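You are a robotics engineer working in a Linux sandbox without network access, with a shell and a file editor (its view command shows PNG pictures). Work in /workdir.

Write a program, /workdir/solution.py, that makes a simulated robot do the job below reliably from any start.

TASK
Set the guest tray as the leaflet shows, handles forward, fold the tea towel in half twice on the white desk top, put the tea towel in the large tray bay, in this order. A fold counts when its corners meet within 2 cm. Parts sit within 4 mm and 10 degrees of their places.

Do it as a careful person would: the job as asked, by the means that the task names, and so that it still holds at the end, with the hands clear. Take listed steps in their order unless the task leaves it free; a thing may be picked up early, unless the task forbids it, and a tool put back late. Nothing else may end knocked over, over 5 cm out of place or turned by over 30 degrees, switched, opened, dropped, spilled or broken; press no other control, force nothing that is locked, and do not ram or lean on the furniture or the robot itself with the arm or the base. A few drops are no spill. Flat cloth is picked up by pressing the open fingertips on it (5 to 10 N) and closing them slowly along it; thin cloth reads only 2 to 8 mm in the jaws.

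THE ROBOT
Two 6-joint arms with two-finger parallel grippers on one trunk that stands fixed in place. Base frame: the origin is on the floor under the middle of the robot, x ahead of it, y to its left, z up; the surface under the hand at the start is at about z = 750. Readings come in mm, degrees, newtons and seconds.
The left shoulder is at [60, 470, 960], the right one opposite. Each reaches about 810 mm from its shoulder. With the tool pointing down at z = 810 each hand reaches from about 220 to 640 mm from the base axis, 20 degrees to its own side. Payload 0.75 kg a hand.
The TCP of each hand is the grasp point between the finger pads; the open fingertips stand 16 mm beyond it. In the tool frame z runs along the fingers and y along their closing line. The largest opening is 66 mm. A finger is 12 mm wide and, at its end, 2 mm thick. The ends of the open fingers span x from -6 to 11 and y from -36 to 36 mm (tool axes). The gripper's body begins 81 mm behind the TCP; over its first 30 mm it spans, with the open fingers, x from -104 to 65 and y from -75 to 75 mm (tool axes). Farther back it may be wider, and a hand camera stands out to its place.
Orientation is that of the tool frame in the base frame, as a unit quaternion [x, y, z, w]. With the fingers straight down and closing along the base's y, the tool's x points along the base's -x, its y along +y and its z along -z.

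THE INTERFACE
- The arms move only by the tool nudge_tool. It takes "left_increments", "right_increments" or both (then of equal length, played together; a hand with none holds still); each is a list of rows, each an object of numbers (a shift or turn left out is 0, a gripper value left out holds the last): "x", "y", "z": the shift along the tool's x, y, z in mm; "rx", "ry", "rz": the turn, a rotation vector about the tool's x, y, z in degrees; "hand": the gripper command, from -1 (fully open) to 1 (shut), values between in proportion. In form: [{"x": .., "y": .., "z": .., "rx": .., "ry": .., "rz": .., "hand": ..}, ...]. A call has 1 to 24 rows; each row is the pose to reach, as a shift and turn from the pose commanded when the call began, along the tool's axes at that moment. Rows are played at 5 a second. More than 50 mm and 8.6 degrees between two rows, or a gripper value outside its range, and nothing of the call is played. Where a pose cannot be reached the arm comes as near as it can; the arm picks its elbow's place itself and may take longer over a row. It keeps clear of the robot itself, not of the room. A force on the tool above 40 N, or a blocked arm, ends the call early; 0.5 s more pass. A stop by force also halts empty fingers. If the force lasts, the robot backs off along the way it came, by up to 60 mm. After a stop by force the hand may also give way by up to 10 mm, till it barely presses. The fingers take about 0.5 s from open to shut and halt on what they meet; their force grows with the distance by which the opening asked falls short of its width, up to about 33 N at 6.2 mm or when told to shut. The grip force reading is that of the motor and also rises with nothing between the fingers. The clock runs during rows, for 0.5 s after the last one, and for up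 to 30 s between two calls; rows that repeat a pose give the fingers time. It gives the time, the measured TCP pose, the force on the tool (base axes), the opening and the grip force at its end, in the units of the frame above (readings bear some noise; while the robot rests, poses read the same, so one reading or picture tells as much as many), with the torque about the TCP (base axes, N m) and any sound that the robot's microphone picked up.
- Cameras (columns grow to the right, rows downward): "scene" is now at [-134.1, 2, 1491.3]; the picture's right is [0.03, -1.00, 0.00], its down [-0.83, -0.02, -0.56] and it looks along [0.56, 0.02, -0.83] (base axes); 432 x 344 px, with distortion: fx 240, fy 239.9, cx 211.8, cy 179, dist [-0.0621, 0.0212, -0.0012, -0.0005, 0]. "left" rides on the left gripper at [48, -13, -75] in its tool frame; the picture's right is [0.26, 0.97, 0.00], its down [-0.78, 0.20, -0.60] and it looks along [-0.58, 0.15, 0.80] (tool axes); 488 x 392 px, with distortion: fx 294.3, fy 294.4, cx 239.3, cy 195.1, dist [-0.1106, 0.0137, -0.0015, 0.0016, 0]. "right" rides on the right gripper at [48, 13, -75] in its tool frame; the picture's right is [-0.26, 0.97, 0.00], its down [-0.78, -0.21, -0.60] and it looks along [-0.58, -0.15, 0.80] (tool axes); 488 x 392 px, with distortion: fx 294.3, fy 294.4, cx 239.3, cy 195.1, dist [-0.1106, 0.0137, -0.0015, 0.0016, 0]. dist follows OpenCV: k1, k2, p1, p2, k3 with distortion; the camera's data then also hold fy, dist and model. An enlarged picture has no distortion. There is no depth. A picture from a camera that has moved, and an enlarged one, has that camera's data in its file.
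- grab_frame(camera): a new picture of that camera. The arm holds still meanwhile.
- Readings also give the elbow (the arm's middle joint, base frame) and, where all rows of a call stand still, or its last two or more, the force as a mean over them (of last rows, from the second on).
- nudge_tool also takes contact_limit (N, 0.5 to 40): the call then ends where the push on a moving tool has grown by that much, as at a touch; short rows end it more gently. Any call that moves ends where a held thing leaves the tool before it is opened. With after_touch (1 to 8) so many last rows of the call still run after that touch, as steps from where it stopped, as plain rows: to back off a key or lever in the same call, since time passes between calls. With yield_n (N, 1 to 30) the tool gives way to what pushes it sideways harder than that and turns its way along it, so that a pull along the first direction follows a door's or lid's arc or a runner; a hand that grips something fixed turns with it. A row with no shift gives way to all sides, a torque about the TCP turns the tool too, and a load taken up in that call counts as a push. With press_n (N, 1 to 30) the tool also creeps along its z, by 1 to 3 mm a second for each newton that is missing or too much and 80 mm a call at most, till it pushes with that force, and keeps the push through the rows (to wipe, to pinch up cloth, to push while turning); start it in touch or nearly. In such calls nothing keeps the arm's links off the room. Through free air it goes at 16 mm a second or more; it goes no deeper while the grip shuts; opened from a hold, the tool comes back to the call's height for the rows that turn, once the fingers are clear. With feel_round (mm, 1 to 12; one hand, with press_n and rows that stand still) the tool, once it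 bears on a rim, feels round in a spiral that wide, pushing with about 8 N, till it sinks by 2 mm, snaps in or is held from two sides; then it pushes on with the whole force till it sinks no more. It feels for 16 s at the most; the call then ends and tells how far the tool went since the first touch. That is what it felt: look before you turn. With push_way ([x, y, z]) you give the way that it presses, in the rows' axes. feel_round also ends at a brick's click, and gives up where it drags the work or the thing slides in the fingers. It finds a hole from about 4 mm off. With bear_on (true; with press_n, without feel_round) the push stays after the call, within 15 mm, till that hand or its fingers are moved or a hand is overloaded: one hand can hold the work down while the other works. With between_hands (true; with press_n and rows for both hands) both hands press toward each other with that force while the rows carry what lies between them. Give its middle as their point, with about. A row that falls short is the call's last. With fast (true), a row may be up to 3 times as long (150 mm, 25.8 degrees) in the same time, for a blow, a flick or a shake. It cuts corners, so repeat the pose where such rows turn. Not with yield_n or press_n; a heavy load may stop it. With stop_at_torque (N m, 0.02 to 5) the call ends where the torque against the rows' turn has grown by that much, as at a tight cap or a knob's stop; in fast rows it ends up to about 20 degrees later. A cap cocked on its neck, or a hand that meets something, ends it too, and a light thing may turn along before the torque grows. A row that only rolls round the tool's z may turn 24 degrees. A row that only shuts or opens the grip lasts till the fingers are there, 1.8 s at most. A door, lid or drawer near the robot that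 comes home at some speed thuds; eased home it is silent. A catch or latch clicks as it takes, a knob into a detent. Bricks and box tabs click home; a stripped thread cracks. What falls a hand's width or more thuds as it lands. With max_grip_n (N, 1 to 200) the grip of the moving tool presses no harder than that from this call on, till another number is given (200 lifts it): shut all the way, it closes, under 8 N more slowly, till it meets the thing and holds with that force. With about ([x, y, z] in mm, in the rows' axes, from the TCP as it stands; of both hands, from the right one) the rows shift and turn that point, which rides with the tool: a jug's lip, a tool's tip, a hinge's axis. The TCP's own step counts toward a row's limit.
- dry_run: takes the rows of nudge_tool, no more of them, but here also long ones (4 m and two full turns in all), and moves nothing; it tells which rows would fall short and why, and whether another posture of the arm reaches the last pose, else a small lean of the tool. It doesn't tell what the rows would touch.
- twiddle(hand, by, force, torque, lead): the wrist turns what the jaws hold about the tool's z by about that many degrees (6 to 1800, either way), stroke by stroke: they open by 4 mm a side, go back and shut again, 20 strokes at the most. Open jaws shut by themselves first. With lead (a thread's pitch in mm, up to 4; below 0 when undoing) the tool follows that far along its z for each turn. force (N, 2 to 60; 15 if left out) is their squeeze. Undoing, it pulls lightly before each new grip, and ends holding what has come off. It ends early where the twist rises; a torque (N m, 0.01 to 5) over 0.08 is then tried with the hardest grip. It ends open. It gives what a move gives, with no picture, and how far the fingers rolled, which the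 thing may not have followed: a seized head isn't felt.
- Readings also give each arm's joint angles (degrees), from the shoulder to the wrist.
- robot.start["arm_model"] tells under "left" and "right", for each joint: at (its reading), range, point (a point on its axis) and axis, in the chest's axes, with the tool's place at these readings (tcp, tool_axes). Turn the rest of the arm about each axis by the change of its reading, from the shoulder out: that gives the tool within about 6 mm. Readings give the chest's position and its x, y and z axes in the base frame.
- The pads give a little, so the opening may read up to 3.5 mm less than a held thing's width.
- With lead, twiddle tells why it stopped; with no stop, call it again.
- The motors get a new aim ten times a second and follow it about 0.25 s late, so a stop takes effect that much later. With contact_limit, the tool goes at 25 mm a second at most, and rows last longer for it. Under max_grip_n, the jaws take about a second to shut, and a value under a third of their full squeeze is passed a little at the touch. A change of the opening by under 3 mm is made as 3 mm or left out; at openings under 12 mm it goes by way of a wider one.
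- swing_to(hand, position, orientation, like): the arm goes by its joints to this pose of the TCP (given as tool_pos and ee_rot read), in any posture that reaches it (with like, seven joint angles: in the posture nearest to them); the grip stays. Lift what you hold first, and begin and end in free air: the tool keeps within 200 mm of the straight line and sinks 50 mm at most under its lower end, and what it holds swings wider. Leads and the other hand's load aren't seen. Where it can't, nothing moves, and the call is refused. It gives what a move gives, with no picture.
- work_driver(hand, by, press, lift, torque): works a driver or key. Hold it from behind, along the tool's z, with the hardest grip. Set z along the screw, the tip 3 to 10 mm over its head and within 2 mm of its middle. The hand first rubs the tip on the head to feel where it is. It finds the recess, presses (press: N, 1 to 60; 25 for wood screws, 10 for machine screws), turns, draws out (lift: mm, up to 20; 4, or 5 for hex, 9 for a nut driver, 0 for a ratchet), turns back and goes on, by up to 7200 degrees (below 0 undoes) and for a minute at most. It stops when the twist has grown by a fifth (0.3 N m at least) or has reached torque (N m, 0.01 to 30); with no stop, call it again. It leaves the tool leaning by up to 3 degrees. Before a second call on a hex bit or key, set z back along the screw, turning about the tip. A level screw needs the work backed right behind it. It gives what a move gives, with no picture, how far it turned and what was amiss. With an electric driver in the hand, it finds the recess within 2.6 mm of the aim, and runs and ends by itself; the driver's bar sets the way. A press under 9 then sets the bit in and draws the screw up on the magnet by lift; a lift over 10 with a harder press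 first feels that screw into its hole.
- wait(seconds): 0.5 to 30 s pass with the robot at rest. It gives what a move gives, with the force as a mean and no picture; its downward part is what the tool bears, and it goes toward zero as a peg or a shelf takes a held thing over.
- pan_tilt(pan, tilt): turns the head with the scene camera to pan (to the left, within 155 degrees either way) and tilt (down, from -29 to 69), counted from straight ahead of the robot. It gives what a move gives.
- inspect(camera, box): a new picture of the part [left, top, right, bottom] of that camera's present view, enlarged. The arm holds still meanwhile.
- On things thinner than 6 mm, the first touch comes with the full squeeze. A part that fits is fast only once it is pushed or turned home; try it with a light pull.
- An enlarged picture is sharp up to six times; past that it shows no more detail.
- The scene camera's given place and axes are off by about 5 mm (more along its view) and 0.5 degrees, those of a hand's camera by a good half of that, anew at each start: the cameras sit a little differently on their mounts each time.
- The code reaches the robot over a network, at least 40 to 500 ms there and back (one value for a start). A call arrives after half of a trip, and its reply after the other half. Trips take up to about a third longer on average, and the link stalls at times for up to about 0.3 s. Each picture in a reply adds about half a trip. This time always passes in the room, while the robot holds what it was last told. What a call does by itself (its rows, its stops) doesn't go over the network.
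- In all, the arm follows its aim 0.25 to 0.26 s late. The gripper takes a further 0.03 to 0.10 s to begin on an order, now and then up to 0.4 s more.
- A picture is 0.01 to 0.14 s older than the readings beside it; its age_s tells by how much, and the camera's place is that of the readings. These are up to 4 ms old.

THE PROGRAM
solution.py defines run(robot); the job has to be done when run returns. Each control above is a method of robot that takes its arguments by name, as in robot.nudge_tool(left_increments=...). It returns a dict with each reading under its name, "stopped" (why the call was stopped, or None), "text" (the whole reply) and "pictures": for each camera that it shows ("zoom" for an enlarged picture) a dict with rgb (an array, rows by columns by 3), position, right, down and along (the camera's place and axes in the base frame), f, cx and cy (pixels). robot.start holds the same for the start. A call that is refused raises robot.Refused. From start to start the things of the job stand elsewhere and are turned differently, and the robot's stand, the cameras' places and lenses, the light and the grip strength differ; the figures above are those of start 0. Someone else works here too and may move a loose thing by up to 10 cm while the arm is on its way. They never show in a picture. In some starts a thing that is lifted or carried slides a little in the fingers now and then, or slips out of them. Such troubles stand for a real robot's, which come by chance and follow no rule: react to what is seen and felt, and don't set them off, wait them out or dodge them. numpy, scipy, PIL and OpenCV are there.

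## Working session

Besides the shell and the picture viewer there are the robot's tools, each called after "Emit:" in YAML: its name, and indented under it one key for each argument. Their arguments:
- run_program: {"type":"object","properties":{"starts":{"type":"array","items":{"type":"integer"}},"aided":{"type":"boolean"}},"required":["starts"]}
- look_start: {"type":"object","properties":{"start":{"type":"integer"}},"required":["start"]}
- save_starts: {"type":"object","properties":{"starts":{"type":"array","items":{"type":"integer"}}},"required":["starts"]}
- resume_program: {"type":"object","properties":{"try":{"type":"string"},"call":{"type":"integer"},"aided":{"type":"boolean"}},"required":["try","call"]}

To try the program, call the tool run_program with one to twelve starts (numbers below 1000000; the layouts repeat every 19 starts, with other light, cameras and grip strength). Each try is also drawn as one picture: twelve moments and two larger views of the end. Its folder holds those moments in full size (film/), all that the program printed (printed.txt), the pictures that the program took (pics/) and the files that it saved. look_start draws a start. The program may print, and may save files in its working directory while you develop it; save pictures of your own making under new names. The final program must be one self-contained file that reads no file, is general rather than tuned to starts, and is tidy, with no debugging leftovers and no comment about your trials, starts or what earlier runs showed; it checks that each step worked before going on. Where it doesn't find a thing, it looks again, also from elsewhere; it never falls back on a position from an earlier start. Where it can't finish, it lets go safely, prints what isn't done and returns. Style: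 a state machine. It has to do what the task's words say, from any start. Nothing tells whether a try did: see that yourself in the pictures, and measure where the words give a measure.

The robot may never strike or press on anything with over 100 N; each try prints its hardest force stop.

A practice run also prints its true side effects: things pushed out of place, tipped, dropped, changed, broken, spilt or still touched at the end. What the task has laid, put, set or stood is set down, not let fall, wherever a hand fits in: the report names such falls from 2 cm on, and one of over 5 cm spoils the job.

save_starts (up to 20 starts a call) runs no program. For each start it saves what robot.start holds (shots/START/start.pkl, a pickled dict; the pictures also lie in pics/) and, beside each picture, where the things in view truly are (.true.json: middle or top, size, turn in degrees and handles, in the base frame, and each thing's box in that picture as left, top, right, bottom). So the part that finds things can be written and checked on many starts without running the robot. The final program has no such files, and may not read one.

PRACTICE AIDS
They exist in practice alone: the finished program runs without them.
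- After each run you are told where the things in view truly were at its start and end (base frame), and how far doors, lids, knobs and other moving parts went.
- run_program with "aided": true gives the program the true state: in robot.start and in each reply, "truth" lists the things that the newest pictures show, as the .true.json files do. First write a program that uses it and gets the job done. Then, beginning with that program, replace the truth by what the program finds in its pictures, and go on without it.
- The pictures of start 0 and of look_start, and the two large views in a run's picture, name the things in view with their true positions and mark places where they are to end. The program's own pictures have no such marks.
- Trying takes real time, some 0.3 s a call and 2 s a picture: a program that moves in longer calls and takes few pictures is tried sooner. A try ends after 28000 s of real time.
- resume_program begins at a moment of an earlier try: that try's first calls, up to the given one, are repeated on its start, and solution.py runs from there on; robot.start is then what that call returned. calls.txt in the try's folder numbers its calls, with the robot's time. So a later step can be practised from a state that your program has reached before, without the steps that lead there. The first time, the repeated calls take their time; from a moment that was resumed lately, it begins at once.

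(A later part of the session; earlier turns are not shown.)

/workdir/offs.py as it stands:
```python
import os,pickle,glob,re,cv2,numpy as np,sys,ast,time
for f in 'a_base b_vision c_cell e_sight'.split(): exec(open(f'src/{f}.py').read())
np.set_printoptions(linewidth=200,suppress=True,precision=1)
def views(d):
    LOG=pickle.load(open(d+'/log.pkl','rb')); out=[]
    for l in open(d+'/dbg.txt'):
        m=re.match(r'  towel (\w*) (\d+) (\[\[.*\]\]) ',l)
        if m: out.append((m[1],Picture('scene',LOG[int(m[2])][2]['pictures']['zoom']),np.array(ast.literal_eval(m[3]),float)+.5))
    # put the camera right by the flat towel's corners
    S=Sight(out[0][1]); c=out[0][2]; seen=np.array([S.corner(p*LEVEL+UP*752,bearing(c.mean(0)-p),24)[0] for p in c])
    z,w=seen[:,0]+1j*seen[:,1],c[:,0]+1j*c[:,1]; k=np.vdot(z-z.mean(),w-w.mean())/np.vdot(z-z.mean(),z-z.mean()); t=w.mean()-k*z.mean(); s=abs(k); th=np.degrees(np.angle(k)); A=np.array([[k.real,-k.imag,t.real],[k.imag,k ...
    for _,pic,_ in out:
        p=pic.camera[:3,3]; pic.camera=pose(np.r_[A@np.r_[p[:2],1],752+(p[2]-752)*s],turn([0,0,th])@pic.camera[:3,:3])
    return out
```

```bash
cd /workdir && cat src/c_cell.py && cat src/d_parts.py
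```

```text
# --------------------------------------------------------------- work cell

TRAY_FLOOR, TRAY_RIM = DESK + 5, DESK + 20
PLATE_EDGE, PLATE_TOP = 190.0, 835.0
RINGS_TO_BAY, RINGS_TO_MIDDLE, TRAY_HALF = 171.0, 116.0, np.array([160.0, 145.0])
SEARCH_LOW, SEARCH_HIGH = np.array([180.0, -620.0]), np.array([800.0, 660.0])
SHEET_HALF_WIDTH, SHEET_LENGTH, SHEET_SLOPE = 210.0, 300.0, np.array([0.49, 0.0, 0.872])
SHEET_TO_WALL = 172.0


def box_corners(low, high, top=DESK + 70):
    return np.array([(x, y, z) for x in (low[0], high[0]) for y in (low[1], high[1]) for z in (DESK, top)])


def gripper_points(opening=66.0):
    """Points on the outside of the fingers and of the gripper's body, in the tool frame."""
    points = []
    for back in (0, 8, 16, 26, 36, 50, 65, 80, 97):
        points += [(x, side * (opening / 2 + y), 16 - back) for side in (1, -1) for y in (0, 2.5 + .41 * back)
                   for x in np.linspace(max(-3 - .35 * back, -28), min(8.5 + .22 * back, 24), 3)]
    for x, y, z in (((-30, 30), 75, (-81, -115)), ((-104, -50), 27, (-84, -140)), ((36, 66), 30, (-66, -100)),
                    ((-40, 50), 38, (-115, -200))):
        points += [(a, b, c) for a in np.linspace(*x, 4) for b in np.linspace(-y, y, 2 + y // 10) for c in z]
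    return np.array(points, float)


GRIPPER = gripper_points()


class Cell:
    """The two arms, the cameras, and what is known of the desk."""

    def __init__(self, robot):
        self.robot, self.world = robot, World()
        self.arms = {side: Arm(robot, side, lambda side=side: self.world.x[self.world.arm[side]]) for side in SIDES}
        self.overview = Picture("scene", robot.start["pictures"]["scene"])
        self.first_sights = {side: Picture(side, robot.start["pictures"][side], self.arms[side]) for side in SIDES}
        self.leaflet = None

    def photo(self, arm):
        picture = Picture(arm.side, self.robot.grab_frame(camera=arm.side)["pictures"][arm.side], arm)
        self.world.aim(picture)
        return picture

    def zoom(self, points):
        """An enlarged scene picture that takes in these points."""
        self.world.aim(self.overview)
        pixels = np.clip(self.overview.pixels(points), 0, np.array(self.overview.light.shape[::-1]) - 1)
        box = [int(value) for value in np.r_[pixels.min(0), np.ceil(pixels.max(0))]]
        picture = Picture("scene", self.robot.inspect(camera="scene", box=box)["pictures"]["zoom"])
        self.world.aim(picture)
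        return picture

    def park(self, arm):
        """Take an arm up and aside, out of the scene camera's view."""
        outward = np.sign(SHOULDER[arm.side][1])
        aside = tool_pose(np.array([300, 540 * outward, DESK + 260]), 10 * outward, 0)
        if np.linalg.norm((arm.tool() - aside)[:3, 3]) > 30:
            self.travel(arm, aside)

    def make_way(self, arm=None):
        """Park every arm but this one."""
        for other in self.arms.values():
            if other is not arm:
                self.park(other)

    def wall(self):
        """The x of the wall behind the desk, which the leaflet stands before."""
        return np.inf if self.leaflet is None else self.leaflet[0, 3] + SHEET_TO_WALL

    def clearance(self, points, but=(), floor=TRAY_RIM):
        """Least gap between the points (..., n, 3) and the floor, the robot's plate, the wall, the leaflet and the things."""
        world = self.world
        gaps = [points[..., 2] - floor, np.maximum(points[..., 0] - PLATE_EDGE, points[..., 2] - PLATE_TOP),
                self.wall() - points[..., 0]]
        for thing in world.holders + world.cups:
            if thing.found and thing not in but:
                offset = points - world.top(thing)
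                gaps.append(np.maximum(np.linalg.norm(offset[..., :2], axis=-1) - thing.top_radius, offset[..., 2]))
                if thing.kind == "holder":
                    gaps.append(self.handle_gap(points, thing))
        if self.leaflet is not None:
            x, y, z = np.moveaxis(apply(inverse(self.leaflet), points), -1, 0)
            ahead = z * SHEET_SLOPE[0] - x * SHEET_SLOPE[2]
            gaps.append(np.max([ahead, abs(y) - SHEET_HALF_WIDTH, z - SHEET_LENGTH * SHEET_SLOPE[2]], 0) - 5)
        return np.min(gaps, 0).min(-1)

    def handle_gap(self, points, holder):
        offset = points - self.world.top(holder) - 41 * heading(holder.handle())
        return np.maximum(np.linalg.norm(offset[..., :2], axis=-1) - 9, offset[..., 2])

    def travel(self, arm, goal, body=GRIPPER, but=()):
        """Move through free air to a pose, by the first of some routes that is clear."""
        start, end = arm.q, arm.solve(goal)
        if end is None:
            raise Trouble(f"a pose is beyond the reach of the {arm.side} arm")

        def gap(q):
            return self.clearance(apply(arm.tool(q), body), but)

        def lifted(q, height, back):
            tool = raised(arm.tool(q), height)
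            tool[:2, 3] -= back * heading(q[0])[:2]
            return arm.solve(tool) if arm.margin(tool) > -8 else q

        wanted, rated = min(12, gap(start) - 2, gap(end) - 2), []
        for height, back in ((0, 0), (25, 0), (0, 50), (50, 0), (50, 60), (50, 130), (100, 30), (100, 130)):
            route = [start, lifted(start, height, back), lifted(end, height, back), end] if height + back else [start, end]
            least = min(gap(q) for a, b in zip(route, route[1:])
                        for q in np.linspace(a, b, 3 + int(abs(b - a).max() / 3)))
            rated.append((least, route))
            if least >= wanted:
                break
        arm.swing(max(rated, key=lambda pair: pair[0])[1])

    def find_rings(self):
        """Find the tray by its four rings."""
        world, low, high = self.world, np.array([330.0, -260.0]), np.array([660.0, 320.0])
        for _ in range(2):
            picture = self.zoom(box_corners(low, high, DESK + 20))
            feet = [world.foot(ring) for ring in world.rings if world.spot(picture, ring, low, high, TRAY_FLOOR, .1)]
            if len(feet) < 2:
                low, high = SEARCH_LOW, SEARCH_HIGH
                continue
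            low, high = np.min(feet, 0)[:2] - 110, np.max(feet, 0)[:2] + 110
        if len(world.learn(picture, world.rings)[0]) < 4:
            raise Trouble("the tray's rings were not found")

    def tray(self):
        """Pose of the tray: at the middle of the row of rings, x pointing away from the large bay."""
        feet = np.array([self.world.foot(ring) for ring in self.world.rings])
        row = np.linalg.svd(feet - feet.mean(0))[2][0]
        return pose(feet.mean(0), turn([0, 0, bearing(row * np.sign(row[1])) - 90]))

    def find_leaflet(self):
        """Find the leaning sheet behind the tray by its outline: it is warmer in tone than the room."""
        middle = self.tray()[:3, 3] * [1, 1, 0] + [90, -70, DESK]
        picture = self.zoom(np.vstack([box_corners(middle - [60, 300, 0], middle + [0, 300, 0]), middle + [200, 0, 280]]))
        warmth = (picture.rgb[..., 0] - picture.rgb[..., 2]) / picture.light

        def outline(grow):
            corners = [side * (SHEET_HALF_WIDTH + grow) * heading(90) + up * SHEET_SLOPE for side, up in
                       ((1, -grow), (-1, -grow), (-1, SHEET_LENGTH + grow), (1, SHEET_LENGTH + grow))]
            return np.linspace(corners, np.roll(corners, 1, 0), 14)[1:-1].reshape(-1, 3)

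        places, rated = middle + np.mgrid[-60:61:3, -120:121:3, 0:1].reshape(3, -1).T, []
        for yaw in range(-9, 10, 2):
            inside, outside = (sample(warmth, picture.pixels(places[:, None] + outline(grow) @ turn([0, 0, yaw]).T))
                               for grow in (-4, 4))
            scores = np.tanh((inside - outside) / .06).mean(1)
            rated.append((scores.max(), pose(places[np.argmax(scores)], turn([0, 0, yaw]))))
        score, self.leaflet = max(rated, key=lambda pair: pair[0])
        if score < 0.25:
            raise Trouble("the leaflet was not found")

    def find_things(self, things):
        """Find holders and cups afresh, first beside the tray and then anywhere on the desk."""
        world, beside = self.world, self.tray()[1, 3] - 130
        for thing in things:
            thing.found = False
        for low, high in (((180, -600), (790, beside)), ((180, -640), (520, beside + 40)), ((450, -640), (800, beside + 40)),
                          ((180, beside - 40), (640, beside + 320)), ((180, beside + 240), (800, 660))):
            lost = [thing for thing in things if not thing.found]
            if not lost:
                break
            picture = self.zoom(box_corners(low, high))
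            spotted = [thing for thing in lost if world.spot(picture, thing, low, high, DESK + 3, 3)]
            for thing in world.learn(picture, spotted + world.rings)[1]:
                thing.found = thing.kind == "ring"

    def touch_tray(self, shift):
        """Allow that a touch has slid the tray, and all that stands on it, by about `shift` mm."""
        world, to_tray = self.world, inverse(self.tray())
        world.jog([thing for thing in world.things if thing.found
                   and (abs(apply(to_tray, world.foot(thing))[:2] + [RINGS_TO_MIDDLE, 0]) < TRAY_HALF).all()], shift)

    def check_things(self):
        """Look over the desk from above, and find anew whatever is not where it was."""
        world, loose, missed = self.world, self.world.holders + self.world.cups, []
        self.make_way()
        for near_tray in (True, False):
            group = [thing for thing in loose if thing.found and (world.foot(thing)[1] > self.tray()[1, 3] - 150) == near_tray]
            group += world.rings * near_tray
            if group:
                feet = np.array([world.foot(thing) for thing in group])
                missed += world.learn(self.zoom(box_corners(feet.min(0) - 60, feet.max(0) + 60)), group, near_tray)[1]
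        for thing in loose:
            thing.found &= thing not in missed or bool(thing.kind == "holder" and world.cup_in(thing))
        self.find_things([thing for thing in loose if not thing.found])

    def calibrate(self, arm):
        """Show the rings to a hand's camera from several sides, to learn the errors of its arm."""
        world, tray, side = self.world, self.tray(), np.sign(SHOULDER[arm.side][1])
        world.seat_camera([self.first_sights[arm.side], self.photo(arm)])
        views = [(25, 0, 18, (-50, 0, 185)), (45, -85, 8, (-70, 0, 130)), (50, -40, 30, (-20, 0, 125)),
                 (70, 25, 0, (-60, 0, 150)), (30, -15, 5, (-200, 0, 190))]
        if arm.side == "left":
            views += [(60, -55, 25, (-190, 0, 300)), (60, -100, 25, (-170, 0, 290))]
        confirmed = 0
        for along, yaw, lean, at in views:
            goal = tool_pose(apply(tray, (0, along * side, 0)), yaw * side, lean, at)
            for _ in range(20):
                if arm.margin(goal) < 12 or self.clearance(apply(goal, GRIPPER)) < 25:
                    goal[:3, 3] += 6 * unit(SHOULDER[arm.side] - goal[:3, 3])
            self.travel(arm, goal)
            picture = self.photo(arm)
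            seen, _ = world.learn(picture, None if confirmed else world.rings, doubt=(64, 24, 12)[min(confirmed, 2)])
            confirmed += len(seen) >= 2
        if confirmed < 3:
            raise Trouble(f"the {arm.side} hand's camera did not find the rings")


# -------------------------------------------------------- holders and cups

RIM_IN_HAND = {"holder": np.array([1.5, 0, -4]), "cup": np.array([1.5, 0, 3])}
SQUEEZE = {"holder": 20, "cup": 3}
CUP_IN_JAWS = 55.4
LEANS, TURNS = np.array([0, 10, 19, 27, 34, -10, -20]), np.arange(0, 360, 10)
NEVER = 1e4
BUMP = 14  # newtons of push that end a descent


def grip_on(thing, lean, turned):
    """Pose of the tool, in the frame of a thing's stand, that takes it round its rim."""
    return tool_pose(thing.height * UP, turned, lean, RIM_IN_HAND[thing.kind])


def outline_of(thing):
    """Points on a thing, in the frame of its stand."""
    around = heading(np.arange(0, 360, 30))
    handle = [(50, 0, 16), (50, 0, 36)] if thing.kind == "holder" else np.zeros((0, 3))
    return np.vstack([thing.foot_radius * around, thing.top_radius * around + thing.height * UP, handle])


class Parts:
    """Moves holders and cups; where one grip won't do, by way of the large bay."""

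    def __init__(self, cell):
        self.cell, self.world = cell, cell.world
        self.in_hand = None

    def place_in_ring(self, holder):
        ring = self.world.rings[self.world.holders.index(holder)]
        return spun(pose(self.world.foot(ring), self.cell.tray()[:3, :3]), 180)

    def rests_at(self, thing, stand):
        off = inverse(stand) @ self.world.stand(thing)
        return (thing.found and np.linalg.norm(off[:2, 3]) < 3.8 and off[2, 3] < 2.8 and off[2, 2] > np.cos(np.radians(5))
                and (thing.kind == "cup" or abs(bearing(off[:3, 0])) < 6.5))

    def is_set(self, holder):
        """Whether a holder sits in its ring with the handle forward."""
        return self.rests_at(holder, self.place_in_ring(holder))

    def free_spot(self, thing):
        """A free stand in the large bay that both arms reach."""
        tray = self.cell.tray()
        middle = apply(inverse(tray), (0, 0, 0))[1].clip(-45, 45)
        spots = [tray @ pose((-RINGS_TO_BAY + ahead, aside, 0)) for ahead, aside in
                 ((0, middle), (0, 75), (0, -75), (45, middle), (-45, middle))]
        return max(spots, key=lambda spot: min(self.cell.clearance(apply(spot, outline_of(thing)), [thing], 0), 35))

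    def costs(self, arm, thing, stand):
        """How awkward each grip (lean, turn) is on a thing at this stand."""
        tools = [stand @ grip_on(thing, lean, turned) for lean in LEANS for turned in TURNS]
        reach = np.array([arm.ease(raised(tool, 20)) for tool in tools])
        room = self.cell.clearance(np.array([apply(tool, GRIPPER) for tool in tools]), [thing], DESK - 20)
        costs = (12 / np.maximum(reach, .1)) ** 2 + (8 / np.maximum(room, .1)) ** 2 + NEVER * ((reach < 3) | (room < 2))
        return costs.reshape(len(LEANS), -1) + ((LEANS[:, None] - 8) / 25) ** 2 + .7 * (LEANS[:, None] <= 0)

    def plan(self, thing, goal):
        """The first hop of the easiest way to a goal: its cost, arm, grip, and the stand where it ends."""
        spot, arms = self.free_spot(thing), list(self.cell.arms.values())
        start, relay, end = (np.array([[np.roll(costs, -spin, 1) for spin in range(len(TURNS))]
                                       for costs in (self.costs(arm, thing, stand) for arm in arms)])
                             for stand in (self.world.stand(thing), spot, goal))
        if thing.kind == "holder":
            end[:, 1:] = NEVER
            for costs in (start, relay):
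                costs += NEVER * (abs(wrap(2 * TURNS)) > 100)
        onward = (relay + end.min(1, keepdims=True)).min((0, 2, 3))
        ways = np.array([start[:, :1] + end, start[:, :1] + relay + onward[:, None, None] + 3])
        relayed, side, spin, lean, turned = np.unravel_index(np.argmin(ways), ways.shape)
        if ways.min() >= NEVER:
            raise Trouble(f"no grip was found for the {thing}")
        return (ways.min(), arms[side], grip_on(thing, LEANS[lean], TURNS[turned]),
                spun(spot if relayed else goal, TURNS[spin]))

    def hop(self, thing, goal):
        """Bring a thing to its goal, or else into the large bay."""
        _, arm, grip, _ = self.plan(thing, goal)
        self.cell.make_way(arm)
        self.look(arm, thing, raised(self.world.stand(thing) @ grip, 105), 20)
        _, chosen, grip, stand = self.plan(thing, goal)
        if chosen is arm and not self.rests_at(thing, goal):
            self.take(arm, thing, grip)
            self.set_down(arm, thing, stand)

    def look(self, arm, thing, tool, doubt):
        """Look at a thing from this pose of the tool, doubting the camera's aim by so many pixels."""
        self.cell.travel(arm, arm.within_reach(tool))
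        picture = self.cell.photo(arm)
        if not doubt or thing not in self.world.learn(picture, doubt=doubt)[0]:
            self.world.loosen(thing, 4, 2, 5)
            self.world.track(picture, thing, 14)
            if thing not in self.world.learn(picture)[0]:
                raise Trouble(f"the {thing} is not where it was")

    def take(self, arm, thing, grip):
        world, rim = self.world, RIM_IN_HAND[thing.kind]
        arm.jaws(66)
        planned = world.stand(thing)
        world.loosen(thing, 1.5, 1, 2)
        self.look(arm, thing, raised(planned @ grip, 42), 10)
        stand = world.stand(thing)
        if thing.kind == "holder" and abs(wrap(thing.handle() - bearing(planned[:3, 0]))) > 12:
            raise Trouble(f"the handle of the {thing} is not where it seemed")
        tool, top = stand @ grip, world.top(thing)
        arm.line(raised(tool, 22 - rim[2]), 14)
        arm.settle(top + (22 - rim[2]) * UP, rim)
        self.cell.touch_tray(.3)
        arm.settle(top, rim, 1.8, 2, contact_limit=BUMP)
        arm.jaws(0, 0, max_grip_n=SQUEEZE[thing.kind])
        if not 35 < arm.opening < 63:
            raise Trouble(f"the jaws missed the {thing}")
        self.in_hand = arm, thing, inverse(arm.tool()) @ stand
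        arm.line(arm.within_reach(raised(arm.tool(), 30)), 10)

    def look_in_hand(self):
        """Measure anew how the thing sits between the fingers."""
        arm, thing, held = self.in_hand
        if arm.opening < 30:
            raise Trouble(f"the {thing} slipped out of the fingers")
        picture = self.cell.photo(arm)
        self.world.expect(thing, arm.tool() @ held, 3, 3, 3)
        if thing.kind == "cup":
            thing.squash = arm.tool()[:3, 1] * (CUP_IN_JAWS - arm.opening) / 2
        self.world.track(picture, thing, 8)
        if thing in self.world.learn(picture)[0]:
            held = inverse(self.world.frames(picture, self.world.x)[0]) @ self.world.stand(thing)
            self.in_hand = arm, thing, held
        return held

    def set_down(self, arm, thing, stand):
        world = self.world
        in_holder = stand[2, 3] > TRAY_FLOOR + CUP_SEAT / 2
        above, brink, drop = (50, 42, 3) if in_holder else (30, 13, 1)
        held = self.look_in_hand()
        body = np.vstack([GRIPPER, apply(held, outline_of(thing))])
        self.cell.travel(arm, arm.within_reach(raised(stand, above) @ inverse(held)), body, [thing])
        held = self.look_in_hand()
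        arm.line(raised(stand, brink) @ inverse(held), 10)
        arm.settle(stand[:3, 3] + brink * UP, held[:3, 3])
        if in_holder:
            arm.line(raised(stand, 20) @ inverse(held), 8)
        arm.settle(stand[:3, 3] + drop * UP, held[:3, 3], 1.8, 2, contact_limit=BUMP)
        arm.jaws(66, 66)
        self.in_hand = None
        for holder in world.holders:
            if np.linalg.norm(world.foot(holder) - stand[:3, 3]) < 20:
                world.loosen(holder, .7, .5, 1)
                holder.handle_votes *= 3 / max(holder.handle_votes.max(), 3)
        world.expect(thing, stand, 2, 1.5, 2)
        self.cell.touch_tray(.4)
        arm.settle(arm.tool()[:3, 3] + 24 * UP, tries=1)
        self.look(arm, thing, raised(arm.tool(), 70), 0)

    def put_aside(self):
        """Set the thing in hand down in the large bay, turned as it suits the arm."""
        arm, thing, held = self.in_hand
        spot = self.free_spot(thing)
        arm.line(arm.within_reach(raised(arm.tool(), 30)), 10)

        def comfort(stand):
            tool = stand @ inverse(held)
            return min(arm.ease(raised(tool, 20)), self.cell.clearance(apply(tool, GRIPPER), [thing], DESK - 20))

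        self.set_down(arm, thing, max((spun(spot, spin) for spin in TURNS), key=comfort))
```

```bash
cd /workdir && cat dev1.py && echo ------- && cat p3.py && echo ------- && cat p4.py && echo ------ && cat cmp4.py && echo ----- && cat p1.py && cat smoke3.py
```

```text
import pickle, time
LOG = []
class Rec:
    def __init__(s, robot): s.r = robot; s.start = robot.start; s.Refused = robot.Refused; LOG.append(('start', {}, robot.start)); s.truth = robot.start.get('truth'); s.clock=0
    def __getattr__(s, n):
        def f(**k):
            r = getattr(s.r, n)(**k); LOG.append((n, k, r))
            if r.get('truth'): s.truth = r['truth']
            s.clock=r.get('clock',s.clock)
            return r
        return f
np.set_printoptions(linewidth=200, suppress=True, precision=1)
DBG=open('dbg.txt','w')
_print=print
def dbg(*a): _print(*a,file=DBG,flush=True)
def print(*a): dbg('PRINT',len(LOG)-1,*a); _print(*[str(v)[:100] for v in a])
_learn=World.learn
def learn(self,picture,*a,**k):
    self.reset(self.jitter,0,JITTER_SPREAD); c0=self.frames(picture,self.x)[0]; r=_learn(self,picture,*a,**k)
    d=np.eye(4) if c0 is None else inverse(c0)@self.frames(picture,self.x)[0]
    dbg('   learn',len(LOG)-1,picture.name,len(r[0]),'missed',[str(m) for m in r[1]],'jump',d[:3,3],turn_vector(d),'jit',np.round(abs(self.x[self.jitter]/JITTER_SPREAD).max(),1)); return r
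World.learn=learn
def run(robot):
    t = time.time()
    try: main(Rec(robot))
    except Exception as e:
        import traceback; dbg(traceback.format_exc()); print('CRASH',repr(e))
    finally:
        pickle.dump(LOG, open('log.pkl', 'wb')); print('real', round(time.time() - t), 'cpu', round(time.process_time()))
-------
import os
NUMBER=int(os.getcwd().split('start')[-1]) if 'start' in os.getcwd() else 0
def spy(cls,name,after,before=None):
    f=getattr(cls,name)
    def g(self,*a,**k):
        if before: before(self,*a,**k)
        r=f(self,*a,**k); after and after(self,r,*a,**k); return r
    setattr(cls,name,g)
def corners(robot):
    for t in robot.truth or []:
        if t['name']=='tea towel': return np.array(t['own_corners'],float),t
    return np.zeros((4,3)),dict(lies_open=0,top_z=0)
SEEN=[]
def seen(T,r,*a):
    c,t=corners(T.cell.robot); dbg('  towel',len(LOG)-1,c.astype(int).tolist(),t['lies_open'],t['top_z']); SEEN.append((len(LOG)-1,r.picture.camera,c)); pickle.dump(SEEN,open('seen.pkl','wb'))
spy(Towel,'look',seen)
def surveyed(T,s):
    c,t=corners(T.cell.robot)
    dbg('SURVEY',len(LOG)-1,c.astype(int).tolist(),'BAY' if s is None else f'{s.length:.0f}x{s.width:.0f}/{s.area/s.length/s.width:.2f} at {s.frame[:2,3]} {s.bearing:.0f}')
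spy(Towel,'survey',surveyed)
spy(Towel,'top_fit',lambda s,r:dbg('  fit %.2f %.2f'%r[:2]))
spy(Sight,'match',lambda s,r,p,f,*a:dbg('    match',(inverse(f)@r[0])[:2,3],'%.1f fit %.2f'%(bearing((inverse(f)@r[0])[:3,0]),r[1])))
spy(ClothHand,'press',lambda s,r,t,*a:dbg('    pressed',len(LOG)-1,s.tips()-apply(t,TIPS),'roll %.1f'%np.degrees(s.arm.tool()[2,1])))
spy(ClothHand,'check_hold',None,lambda s:dbg('    hold',len(LOG)-1,s.tips(),s.arm.opening))
spy(ClothHand,'pinch',lambda s,r,*a:dbg('    closed',s.arm.opening))
for n in 'slide carry_middle lay_flap fold_across open_cuff move_to_bay'.split(): spy(Towel,n,None,lambda s,*a,n=n:dbg('STEP',n,*[x for x in a if np.isscalar(x)]))
def towel_only(J):
    def survey():
        c=J.cell; c.make_way(); c.find_rings(); c.find_leaflet(); c.calibrate(c.arms['left']); return J.check_towel
    J.survey=survey
spy(Towel,'top_miss',lambda s,r,c:dbg('  MISS',(inverse(c)[:3,:3]@r)[:2],'true',(inverse(c)[:3,:3]@np.subtract(*corners(s.cell.robot)[0][[0,3]]))[:2],'c3',apply(inverse(c),corners(s.cell.robot)[0][3])[:2]))
def stage(H,*a,**k):
    if STAGE: 
        H.cell.robot.grab_frame(camera='scene'); c=corners(H.cell.robot)[0]; u=unit((c.mean(0)-H.tips())*LEVEL); dbg('  STAGE',STAGE[0],*['(%d,%d)'%(round(w@u),round(w@np.cross(UP,u))) for w in c[:3]-c[3]])
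STAGE=[]
spy(Towel,'move_to_bay',lambda *a:STAGE.clear(),lambda *a:STAGE.append('B'))
def variant(k): pass
def main(robot):
    J=Job(robot); towel_only(J); variant(NUMBER); J.run(); J.cell.make_way(); J.towel.look(box_corners((200,-200),(790,650)))
    c,t=corners(robot); dbg('END',c.astype(int).tolist(),robot.clock); print('gap',round(max(np.linalg.norm((a-b)[:2]) for a in c for b in c)))
-------
STARTS=[342,343,345,347,348,349,350,351,354,356,357,360]
def variant(n):
    global MIDDLE_SHIFT,END_PINCH,MIDDLE_AIM
    k=STARTS.index(n); MIDDLE_SHIFT=(12,18)[k%2]; FLAP_ARCS[-1]=(135,35,150,(-3,5,13)[k%3]); MIDDLE_AIM=(-6,(-16,-10)[k//6],9)
    END_PINCH=(72,(36,30)[k//2%2],0)
    dbg('VARIANT',MIDDLE_SHIFT,MIDDLE_AIM[1],'N',FLAP_ARCS[-1][3],'X',END_PINCH[1])
------
import sys,re,glob,numpy as np,ast
for run in sys.argv[1:]:
  for d in sorted(glob.glob(f'runs/{run}_*'),key=lambda s:int(s.split('start')[1])):
    n=int(d.split('start')[1]); out=[f'{n}/{n%19}']; step=''
    for l in open(d+'/dbg.txt'):
        if l.startswith('VARIANT'): out.append(l[8:].strip()+' |')
        if l.startswith('STEP'): w=l.split(); step=dict(slide='sl',carry_middle='M',lay_flap='F' if w[2:3]==['1'] else 'N',fold_across='X',open_cuff='cuff',move_to_bay='B').get(w[1],w[1]); out.append(step)
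        if l.startswith('    closed'): out[-1]+='/%.1f'%float(l.split()[-1])
        if l.startswith('  fit'): out.append('fit'+','.join(x[1:] for x in l.split()[1:]))
        if l.startswith('PRINT') and not re.match(r'PRINT \d+ (real|gap)',l): out.append('!'+('slip' if 'left the tool' in l else 'force' if 'force' in l else l.split(':')[-1].strip()[-22:].replace(' ','_')))
        if l.startswith('Traceback'): out.append('CRASH')
        m=re.match(r'SURVEY (\d+) (\[\[.*\]\]) (\S+)',l)
        if m and step:
            c=np.array(ast.literal_eval(m[2]),float); u=c[3]-c[0]; u[2]=0; u/=np.linalg.norm(u)+1e-9; packet=np.linalg.norm(c[3]-c[0])<200
            if packet: u=np.array([0,1,0.]) if m[3]=='BAY' else np.array([np.cos(np.radians(float(l.split()[-1]))),np.sin(np.radians(float(l.split()[-1]))),0])
            v=np.array([-u[1],u[0],0]); f=lambda w:'(%d,%d)'%(round(w@u),round(w@v))
            if step=='sl': out.append(m[3])
            elif packet: out.append(''.join(f(c[k]-c[3]) for k in range(3))+'=%d/%d'%tuple(max(np.linalg.norm((a-b)[:k]) for a in c for b in c) for k in(2,3)))
            elif step=='M': out.append('%d,%d'%((c[1]-c[0])@v,(c[2]-c[3])@v))
            elif step=='N' and np.linalg.norm(c[2]-c[3])>60: out.append(f(c[1]-c[0]))
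            else: out.append(f(c[1]-c[0])+f(c[2]-c[3]))
    print(*out)
-----
import os
def truth_of(robot,world,thing,off=np.zeros(3)):
    best=None
    for t in robot.truth or []:
        if t['name']==('small white cup' if thing.kind=='cup' else f'{thing.colour} cup holder'):
            c=np.array(t['centre'],float); h=t['yaw']-90
            if thing.kind=='holder': c=c-10.5*heading(h)
            c[2]=t['foot_top_z'][0]
            d=np.linalg.norm(c-world.foot(thing))
            if best is None or d<best[0]: best=d,c,h,t['tilt']
    return 'none' if best is None else f'est-true {world.foot(thing)-best[1]} handle {wrap(thing.handle()-best[2]):.0f} tilt true {best[3]} est {world.x[thing.slots[3:]]} z {best[1][2]} votes {thing.handle_votes.max():.1f}'
def spy(cls,name,after):
    f=getattr(cls,name)
    def g(self,*a,**k):
        r=f(self,*a,**k); after(self,r,*a,**k); return r
    setattr(cls,name,g)
spy(Arm,'settle',lambda s,r,*a,**k:dbg('    settle',len(LOG)-1,r,'F',s.force))
spy(Arm,'jaws',lambda s,r,*a,**k:dbg('    jaws',len(LOG)-1,a[-1],s.opening))
spy(Parts,'plan',lambda s,r,t,g:dbg(' plan',t,s.world.foot(t),round(t.handle()),'cost %.1f'%r[0],r[1].side,'lean %.0f'%np.degrees(-np.arcsin(r[2][2,0])),'turn %.0f'%bearing(-r[2][:3,0]),'to',r[3][:3,3],'%.0f'%bearing(r[3][:3,0])))
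spy(Parts,'look',lambda s,r,a,t,*_:dbg('  look',t,truth_of(s.cell.robot,s.world,t)))
spy(Parts,'look_in_hand',lambda s,r:dbg('  in hand rim',apply(r,UP*s.in_hand[1].height),'axis',np.degrees(r[:3,2]),'h',np.degrees(r[:3,0]),truth_of(s.cell.robot,s.world,s.in_hand[1])))
def main(robot):
    J=Job(robot); J.run(); W=J.world; P=J.parts
    print('set',[int(P.is_set(h)) for h in W.holders],[int(bool(W.cup_in(h))) for h in W.holders],'clock',robot.clock)
    for t in W.holders+W.cups: dbg('END',t,truth_of(robot,W,t))
# kinematic mock; scene pictures come from an old cloth run by the step in hand
import sys,os,pickle,re,traceback,numpy as np
exec(open('mock.py').read().split('for n in sys.argv')[0].replace("os.environ.get('LOGF','/workdir/runs/011_start20/log.pkl')",repr(os.path.abspath(sys.argv[1])+'/log.pkl')))
tags={}
for l in open(sys.argv[1]+'/dbg.txt'):
    m=re.match(r'  towel (\w+) (\d+)',l)
    if m: tags.setdefault(m[1],[]).append(LOG[int(m[2])][2])
code=open('solution.py').read(); os.makedirs('/tmp/sm/start'+sys.argv[2],exist_ok=True); os.chdir('/tmp/sm/start'+sys.argv[2]); G={}; exec(compile(code,'sol','exec'),G)
m=Mock(); now=[next(r for n,_,r in LOG if n=='inspect')]; m.inspect=lambda **k:now[0]
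J=G['Job'](G['Rec'](m)); G['variant'](int(sys.argv[2])); c=J.cell; c.make_way(); now[0]=[r for n,_,r in LOG if n=='inspect'][1]; c.find_rings()
T=J.towel
for pic,steps in ((tags['begin'][0],[lambda:T.slide(),lambda:T.carry_middle(0)]),(tags['MID'][0],[]),(tags['FLAP'][0],[]),(tags['FLAP'][1],[]),(tags['SECOND'][0],[lambda:T.open_cuff(0)])):
    now[0]=pic; s=J.check_towel(); print(s.__name__)
    for f in steps+[s]: f()
print('ok',m.n,m.state['clock'])
```

```bash
cd /workdir && python3 cmp4.py 031; python3 cmp4.py 030
```

```text
342/0 12 -16 N -3 X 36 | sl 408x299/1.00 M/2.0 -206,-182 N/1.7 (5,-13) F/1.7 (7,-12)(-3,3) X/7.9 (190,-4)(-8,10) fit.70,.79 cuff (183,-6)(-8,10) fit.69,.74 cuff (196,-7)(-8,10) !the_towel_is_crumpled
343/1 18 -16 N 5 X 36 | M/1.9 -214,-163 N/2.3 (5,-14) F !_fingers_hold_no_cloth (5,-14)(-162,-175) F/1.9 (7,-11)(-13,3) X/3.4 (0,6)(5,-2)(-9,10)=17/21 fit.89,.90 B/6.5 (-14,16)(-3,2)(-15,11)=21/25
345/3 12 -16 N 13 X 30 | M/2.3 -215,-183 N/2.1 (12,-18) F !_fingers_hold_no_cloth (12,-18)(-170,-191) F/2.1 (18,-13)(-5,-4) X/2.5 (183,3)(-5,3) fit.68,.74 cuff (183,3)(-5,3) fit.68,.69 cuff (182,4)(-5,3) fit.68,.68 cuff (182,3)(-5,3) fit.69,.71 B/3.2 (181,1)(-10,5)
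347/5 18 -16 N -3 X 30 | M/2.4 -217,-173 N/2.1 (6,-13) F/1.7 (8,-10)(0,0) X/2.1 (-187,14)(-29,-9)(-5,5)=187/187 fit.69,.77 cuff (-180,18)(-19,-9)(-5,5)=180/180 fit.69,.84 B/3.4 (-162,75)(-26,-6)(-9,7)=178/178 !es_over_the_tray's_rim
348/6 12 -16 N 5 X 36 | M/2.0 -208,-180 N/2.0 (9,-14) F/1.7 !_towel_is_out_of_reach (9,-14)(-164,-181) F/2.0 !_towel_is_out_of_reach (9,-14)(-168,-182) F/2.0 !_towel_is_out_of_reach (9,-14)(-170,-182) F/2.0 !_towel_is_out_of_reach (9,-14)(-171,-182) !ar_corner_did_not_work
349/7 18 -16 N 13 X 36 | M/2.1 -219,-139 N/1.9 (7,-14) X/3.8 (-9,4)(-3,-9)(-162,-135)=211/211 fit.78,.72 cuff (-9,4)(-3,-9)(-160,-138)=211/211 fit.78,.78 cuff (-9,4)(-3,-9)(-160,-138)=211/211 fit.78,.77 cuff (-9,4)(-3,-9)(-162,-135)=211/211 fit.78,.78 B/7.3 (-20,12)(-9,-7)(-138,-139)=195/195
350/8 12 -10 N -3 X 30 | sl 410x301/1.00 M/2.1 -201,-172 N/1.8 (7,-12) F/1.6 (12,-9)(-3,5) X/3.8 (-6,11)(0,-2)(-4,9)=13/19 fit.92,.90 B/5.0 (-8,12)(-5,0)(-6,9)=14/21
351/9 18 -10 N 5 X 30 | sl 411x299/1.00 M/1.8 -208,-172 N/1.8 (5,-11) F/1.6 (11,-8)(0,1) X/7.1 (206,-7)(-8,11) fit.68,.75 cuff (190,-7)(-9,11) fit.69,.66 cuff (186,-7)(-9,11) fit.69,.67 cuff (-197,-26)(-14,-9)(-10,9)=198/198 fit.68,.64 B/4.4 (-193,-33)(-15,-11)(-13,8)=195/196 !es_over_the_tray's_rim
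354/12 12 -10 N 13 X 36 | M/2.1 -199,-172 N/1.6 (2,-9) F/1.6 (5,-6)(1,11) X/3.0 (-2,9)(4,2)(-4,13)=13/18 fit.89,.88 B/5.2 (-8,15)(-4,5)(-6,17)=18/21
356/14 18 -10 N -3 X 36 | M/2.2 -208,-165 N/2.2 (4,-19) F/1.9 (9,-13)(-14,2) X/3.2 (-3,10)(1,0)(-9,11)=14/21 fit.87,.88 B/6.5 (-10,16)(-1,6)(-16,13)=20/24
357/15 12 -10 N 5 X 30 | M/1.9 -208,-171 N/1.9 (-1,-12) F !_fingers_hold_no_cloth (-1,-12)(-162,-175) F/1.9 (6,-7)(-4,15) X/3.3 (4,12)(7,4)(-6,17)=19/19 fit.90,.91 B/5.9 (-13,24)(2,12)(-13,21)=27/29
360/18 18 -10 N 13 X 30 | M/2.0 -213,-166 N/2.0 (5,-9) F/2.0 (6,-8)(-4,9) X/2.0 (-195,30)(-1,3)(-13,20)=197/197 !the_towel_is_crumpled
323/0 0 150 N 0 0 1 X 44 B 0 36 | sl 415x299/1.00 M/2.3 -201,-196 F/2.0 (144,-202)(0,1) N/2.3 (6,-17)(-13,15) X/3.1 (-37,3)(-5,-7)(-12,16)=37/45 fit.92,.74 cuff (-38,2)(9,-7)(-13,15)=48/49 fit.92,.75 cuff (1,6)(11,-8)(-12,16)=33/33 fit.92,.75 cuff (7,8)(9,-7)(-12,16)=31/31 fit.93,.91 B/3.5 (-5,13)(8,-3)(-14,18)=30/30
324/1 20 150 N 0 30 1 X 44 B 0 36 | M/1.9 -214,-170 F/1.7 (133,-218)(-4,2) N/2.4 (8,-19)(-8,4) X/3.6 (-4,7)(-1,-10)(-8,7)=18/22 fit.88,.90 B/6.2 (-15,12)(-7,-8)(-11,6)=21/24
325/2 40 150 N -45 0 0 X 36 B 0 36 | M/1.8 -226,-151 N/1.8 (-1,-18) X/3.5 (-11,-11)(4,-25)(-148,-161)=218/218 fit.85,.84 B !slip (-13,-10)(1,-24)(-151,-160)=219/220 fit.85,.83 B/4.6 (-27,5)(-9,-18)(-170,-141)=220/221
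326/3 0 130 N 45 0 0 X 36 B 1 36 | M/2.2 -204,-193 F/1.4 (134,-202)(-2,-1) N/4.7 (16,-13)(-29,20) X/3.6 (-10,-11)(0,-32)(-26,25)=63/63 fit.68,.67 cuff (-8,-12)(5,-32)(-29,22)=63/63 fit.82,.90 B/5.4 (-17,-7)(-2,-28)(-34,24)=61/61
328/5 20 130 N 0 0 1 X 44 B 1 36 | M/2.0 -218,-169 N/1.7 (-1,-17) F/1.7 (1,-15)(-4,4) X/3.2 (6,-4)(20,-13)(-5,5)=30/30 fit.84,.92 B/6.4 (-1,1)(10,-10)(-11,9)=28/28
330/7 40 130 N 0 30 1 X 44 B 1 36 | M/2.1 -228,-148 N/1.9 (5,-24) X/8.4 (-4,-7)(1,-28)(-158,-157)=222/223 fit.83,.71 cuff (-3,-6)(1,-28)(-158,-157)=222/223 fit.83,.73 cuff (-3,-6)(1,-28)(-158,-157)=222/223 fit.83,.73 cuff (-4,-5)(1,-27)(-158,-157)=222/223 fit.84,.75 B !slip (5,-3)(27,-3)(130,-180)=221/222 !the_towel_is_crumpled
331/8 0 150 N -45 0 0 X 36 B 0 52 | sl !force 413x299/1.00 M/2.4 -202,-195 F/1.7 (143,-201)(-2,9) N/2.6 (1,-17)(-6,11) X/3.6 (-15,14)(-3,2)(-5,13)=20/31 fit.85,.89 B/6.1 (-24,14)(-11,3)(-11,13)=27/34
332/9 20 150 N 45 0 0 X 36 B 0 52 | sl !force 412x298/1.00 M/1.9 -216,-180 F/1.6 !force (136,-217)(5,-9) N/4.7 (13,-8)(-18,12) X/6.2 (-10,17)(-5,5)(-15,13)=19/24 fit.89,.93 B/4.3 (-21,20)(-10,4)(-16,11)=29/31
334/11 40 150 N 0 0 1 X 44 B 0 52 | M/1.9 -230,-154 N/1.9 (7,-16) X/7.8 (-11,-2)(8,-17)(-162,-159)=227/227 fit.84,.83 B/5.9 (-11,-2)(9,-17)(-158,-164)=227/227
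335/12 0 130 N 0 30 1 X 44 B 1 52 | M/1.9 -201,-199 F/1.7 (143,-202)(0,-4) N/1.7 (6,-20)(-11,16) X/3.2 (-11,23)(-6,5)(-9,17)=25/28 fit.87,.79 cuff (-11,23)(-6,5)(-9,17)=25/28 fit.87,.80 cuff (-11,23)(-6,5)(-9,17)=25/28 fit.87,.80 cuff (-12,23)(-6,5)(-9,17)=26/29 fit.88,.93 B/4.9 (-21,28)(-10,8)(-13,18)=35/37
338/15 20 130 N -45 0 0 X 36 B 1 52 | M/1.9 -215,-167 N/1.9 (-7,-31) F/1.9 (1,-20)(-3,-3) X/3.5 (-10,1)(4,-17)(-4,0)=22/30 fit.85,.88 B/3.8 (-20,6)(-6,-11)(-10,1)=22/28
339/16 40 130 N 45 0 0 X 36 B 1 52 | sl 410x301/1.00 M/2.2 -225,-151 N/1.9 (18,-8) X/3.6 (-6,-20)(1,-29)(-154,-164)=224/225 fit.82,.85 B/4.2 (-14,-10)(-2,-26)(-160,-162)=227/227
```

```bash
cd /workdir && cat an31.py; python3 an31.py 029 030 031; cat an30.py; cat sv2.py; cat sv3.py
```

```text
import sys,re,glob,numpy as np,ast
np.set_printoptions(linewidth=200,suppress=True,precision=0)
for run in sys.argv[1:]:
  for d in sorted(glob.glob(f'runs/{run}_*'),key=lambda s:int(s.split('start')[1])):
    L=open(d+'/dbg.txt').read().split('\n'); w=44
    for i,l in enumerate(L):
        if l.startswith('VARIANT'): w=int(re.search(r'X (\d+)',l)[1])
        if l.startswith('SURVEY'): s=l
        if l.startswith('STEP fold_across'):
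            c=np.array(ast.literal_eval(re.search(r'\[\[.*\]\]',s)[0]),float)
            if np.linalg.norm(c[1]-c[0])>60: continue
            b=np.radians(float(s.split()[-1])); u=np.array([np.cos(b),np.sin(b),0]); nums=lambda t:[float(x) for x in re.findall(r'-?\d+\.?\d*',t)]
            p=nums(L[i+1]); H=[nums(x) for x in L[i+1:i+9] if x.startswith('    hold')]; end=next(x for x in L[i:] if x.startswith('SURVEY')); e=np.array(ast.literal_eval(re.search(r'\[\[.*\]\]',end)[0]),float)
            print(d[-3:],w,'outer %.0f'%((np.array(H[0][1:4])-c[0])@u-w/2),'top %.0f'%((c[1]-c[0])@u),'dz',p[3],'roll',p[4],'z',H[0][3],'open',*[h[4] for h in H[:3]],'ONE' if np.linalg.norm(e[0]-e[3])>120 else '')
305 44 outer -8 top 6 dz 0.3 roll 1.1 z 753.3 open 8.5 4.2 4.2 
306 44 outer -12 top 4 dz -2.7 roll 1.5 z 750.8 open 6.4 4.2 4.2 
309 44 outer -0 top 5 dz -2.3 roll 1.6 z 751.3 open 3.4 3.4 3.4 
312 44 outer -3 top 5 dz -0.2 roll 1.4 z 752.6 open 3.3 3.3 3.3 
315 44 outer -11 top 0 dz -2.2 roll 1.7 z 751.2 open 9.0 3.5 3.5 
316 44 outer -5 top 5 dz 0.1 roll 1.6 z 753.2 open 3.1 2.9 2.9 
319 44 outer -5 top 3 dz -0.3 roll 1.8 z 752.4 open 6.5 2.9 2.9 
323 44 outer -5 top 6 dz -0.7 roll 1.7 z 752.3 open 3.1 3.1 3.1 
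324 44 outer -3 top 8 dz 0.1 roll 1.6 z 752.9 open 3.6 3.6 3.6 
325 36 outer -2 top -1 dz -0.5 roll 1.7 z 752.2 open 3.5 3.2 3.2 
326 36 outer 8 top 16 dz -2.1 roll 1.8 z 751.4 open 3.6 2.9 2.9 
328 44 outer -1 top 0 dz -1.6 roll 1.6 z 751.9 open 3.2 2.9 2.9 
330 44 outer -3 top 5 dz -0.8 roll 1.3 z 752.5 open 8.4 6.5 3.0 
331 36 outer -5 top 0 dz -0.3 roll 1.9 z 752.7 open 3.6 3.2 3.2 
332 36 outer -10 top 13 dz -0.6 roll 1.3 z 752.2 open 6.2 3.4 3.4 
334 44 outer -6 top 7 dz -0.8 roll 1.4 z 752.1 open 7.8 3.3 3.3 
335 44 outer -6 top 5 dz -2.1 roll 2.0 z 751.6 open 3.2 3.2 3.2 
338 36 outer -3 top 1 dz 0.0 roll 1.4 z 752.9 open 3.5 3.2 3.2 
339 36 outer 3 top 18 dz -2.1 roll 1.8 z 751.3 open 3.6 3.6 3.6 
342 36 outer -6 top 7 dz -1.2 roll 1.5 z 752.1 open 7.9 6.3 6.3 ONE
343 36 outer -6 top 7 dz -1.7 roll 1.8 z 751.6 open 3.4 3.4 3.4 
345 30 outer 4 top 17 dz -1.1 roll 1.6 z 751.6 open 2.5 2.3 2.3 ONE
347 30 outer 2 top 8 dz -0.3 roll 1.9 z 752.4 open 2.1 2.0 2.0 ONE
349 36 outer -3 top 7 dz -2.5 roll 1.7 z 750.7 open 3.8 3.4 3.4 
350 30 outer -2 top 12 dz -0.7 roll 1.8 z 752.1 open 3.8 3.6 3.6 
351 30 outer -1 top 11 dz -1.0 roll 1.5 z 752.1 open 7.1 6.4 6.4 ONE
354 36 outer -12 top 5 dz -2.3 roll 1.8 z 751.2 open 3.0 2.9 2.9 
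356 36 outer -12 top 8 dz -1.7 roll 1.9 z 751.7 open 3.2 3.2 3.2 
357 30 outer -12 top 6 dz -1.4 roll 1.9 z 751.1 open 3.3 3.3 3.3 
360 30 outer -12 top 6 dz -0.2 roll 1.9 z 752.7 open 2.0 2.0 2.0 ONE
import sys,re,glob,numpy as np,ast
np.set_printoptions(linewidth=200,suppress=True,precision=0)
for d in sorted(glob.glob(f'runs/{sys.argv[1]}_*'),key=lambda s:int(s.split('start')[1])):
    L=open(d+'/dbg.txt').read().split('\n'); out=[d[-3:]]; step=''; last=None
    for l in L:
        if l.startswith('STEP'): step=' '.join(l.split()[1:3]); first=last
        m=re.match(r'  towel \d+ (\[\[.*\]\])',l)
        if m:
            c=np.array(ast.literal_eval(m[1]),float)
            if step=='lay_flap -1' and (c!=last).any() and 'N' in sys.argv[2]:
                u=first[3]-first[0]; u[2]=0; u/=np.linalg.norm(u); R=np.array([u,[-u[1],u[0],0]]); out.append('c0%s c1%s'%(R@(c[0]-first[0]),R@(c[1]-first[0])) if np.linalg.norm(c[1]-c[0])<50 else 'apex c0%s'%(R@(c[0]-first[0])))
            last=c
        if l.startswith('  MISS') and 'X' in sys.argv[2]: out.append(re.sub(r'\.\d*','',re.sub(r' +',' ',l[6:])).replace('[ ','[').replace(' ]',']')+' |')
        if l.startswith('  STAGE') and 'B' in sys.argv[2]: out.append(''.join(l.split()[2:])+' ')
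    print(*out)
# sv2.py RUN step[#n],.. [starts]: raw survey pictures after the given steps
exec(open('offs.py').read())
cols=[]; run=sys.argv[1]; S=float(os.environ.get('S',1.25))
for d in sorted(glob.glob(f'runs/{run}_*'),key=lambda s:int(s.split('start')[1])):
    n=d.split('start')[1]
    if sys.argv[3:] and n not in sys.argv[3:]: continue
    LOG=pickle.load(open(d+'/log.pkl','rb')); SEEN={i:(cam,c) for i,cam,c in pickle.load(open(d+'/seen.pkl','rb'))}; ims=[]; step='begin'; L={}
    for l in open(d+'/dbg.txt'):
        if l.startswith('STEP'): w=l.split(); step=dict(slide='sl',carry_middle='M',lay_flap='F' if w[2:3]==['1'] else 'N',fold_across='X',open_cuff='C',move_to_bay='B').get(w[1],w[1])
        if l.startswith('SURVEY'): L.setdefault(step,[]).append(int(l.split()[1]))
    for tag in sys.argv[2].split(','):
        name,_,k=tag.partition('#'); H=250 if name in'XCB' else 470; Wd=250 if name not in('sl','begin') else 250
        if name not in L or int(k or -1)>=len(L[name]): ims.append(np.zeros((int(np.ceil(H/S)),int(np.ceil(Wd/S)),3),np.uint8)); continue
        i=L[name][int(k or -1)]; pic=Picture('scene',LOG[i][2]['pictures']['zoom']); pic.camera,c=SEEN[i]; o=Sight(pic).outline(); m=(o.min(0)+o.max(0))/2
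        s,t=np.meshgrid(np.arange(H/2,-H/2,-S),np.arange(Wd/2,-Wd/2,-S),indexing='ij'); pts=m+s[...,None]*[1,0,0]+t[...,None]*[0,1,0]; pts[...,2]=756
        rgb=sample(pic.rgb,pic.pixels(pts)); im=np.clip(rgb*150/np.median(rgb),0,255).astype(np.uint8)[:,:,::-1].copy(); cv2.putText(im,f'{n} {tag}',(3,12),0,.4,(0,0,255),1); ims.append(im)
    cols.append(np.vstack(ims))
cv2.imwrite('v/a.png',np.hstack(cols))
# sv3.py RUN step:corner,.. [starts]: close views round a true corner after a step, true corners marked
exec(open('offs.py').read())
cols=[]; run=sys.argv[1]; S=float(os.environ.get('S',.55)); H=int(os.environ.get('H',100))
for d in sorted(glob.glob(f'runs/{run}_*'),key=lambda s:int(s.split('start')[1])):
    n=d.split('start')[1]
    if sys.argv[3:] and n not in sys.argv[3:]: continue
    LOG=pickle.load(open(d+'/log.pkl','rb')); SEEN={i:(cam,c) for i,cam,c in pickle.load(open(d+'/seen.pkl','rb'))}; ims=[]; step='begin'; L={}
    for l in open(d+'/dbg.txt'):
        if l.startswith('STEP'): w=l.split(); step=dict(slide='sl',carry_middle='M',lay_flap='F' if w[2:3]==['1'] else 'N',fold_across='X',open_cuff='C',move_to_bay='B').get(w[1],w[1])
        if l.startswith('SURVEY'): L.setdefault(step,[]).append(int(l.split()[1]))
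    for tag in sys.argv[2].split(','):
        name,k=tag.split(':'); N=int(np.ceil(H/S))
        if name not in L: ims.append(np.zeros((N,N,3),np.uint8)); continue
        i=L[name][-1]; pic=Picture('scene',LOG[i][2]['pictures']['zoom']); pic.camera,c=SEEN[i]; m=c[int(k)]+np.clip(c.mean(0)-c[int(k)],-15,15)*(name in 'MFN')
        s,t=np.meshgrid(np.arange(H/2,-H/2,-S)[:N],np.arange(H/2,-H/2,-S)[:N],indexing='ij'); pts=m+s[...,None]*[1,0,0]+t[...,None]*[0,1,0]; pts[...,2]=756
        rgb=sample(pic.rgb,pic.pixels(pts)); im=np.clip(rgb*150/np.median(rgb),0,255).astype(np.uint8)[:,:,::-1].copy(); cv2.putText(im,f'{n} {tag}',(3,12),0,.4,(0,0,255),1)
        for j,p in enumerate(c):
            o=pic.camera[:3,3]; p=o+(p-o)*(756-o[2])/(p[2]-o[2]); q=(int((H/2-(p-m)[1])/S),int((H/2-(p-m)[0])/S)); cv2.circle(im,q,2,[(0,0,255),(255,0,0),(0,160,255),(255,0,255)][j],-1)
        ims.append(im)
    cols.append(np.vstack(ims))
cv2.imwrite('v/a.png',np.hstack(cols))
```

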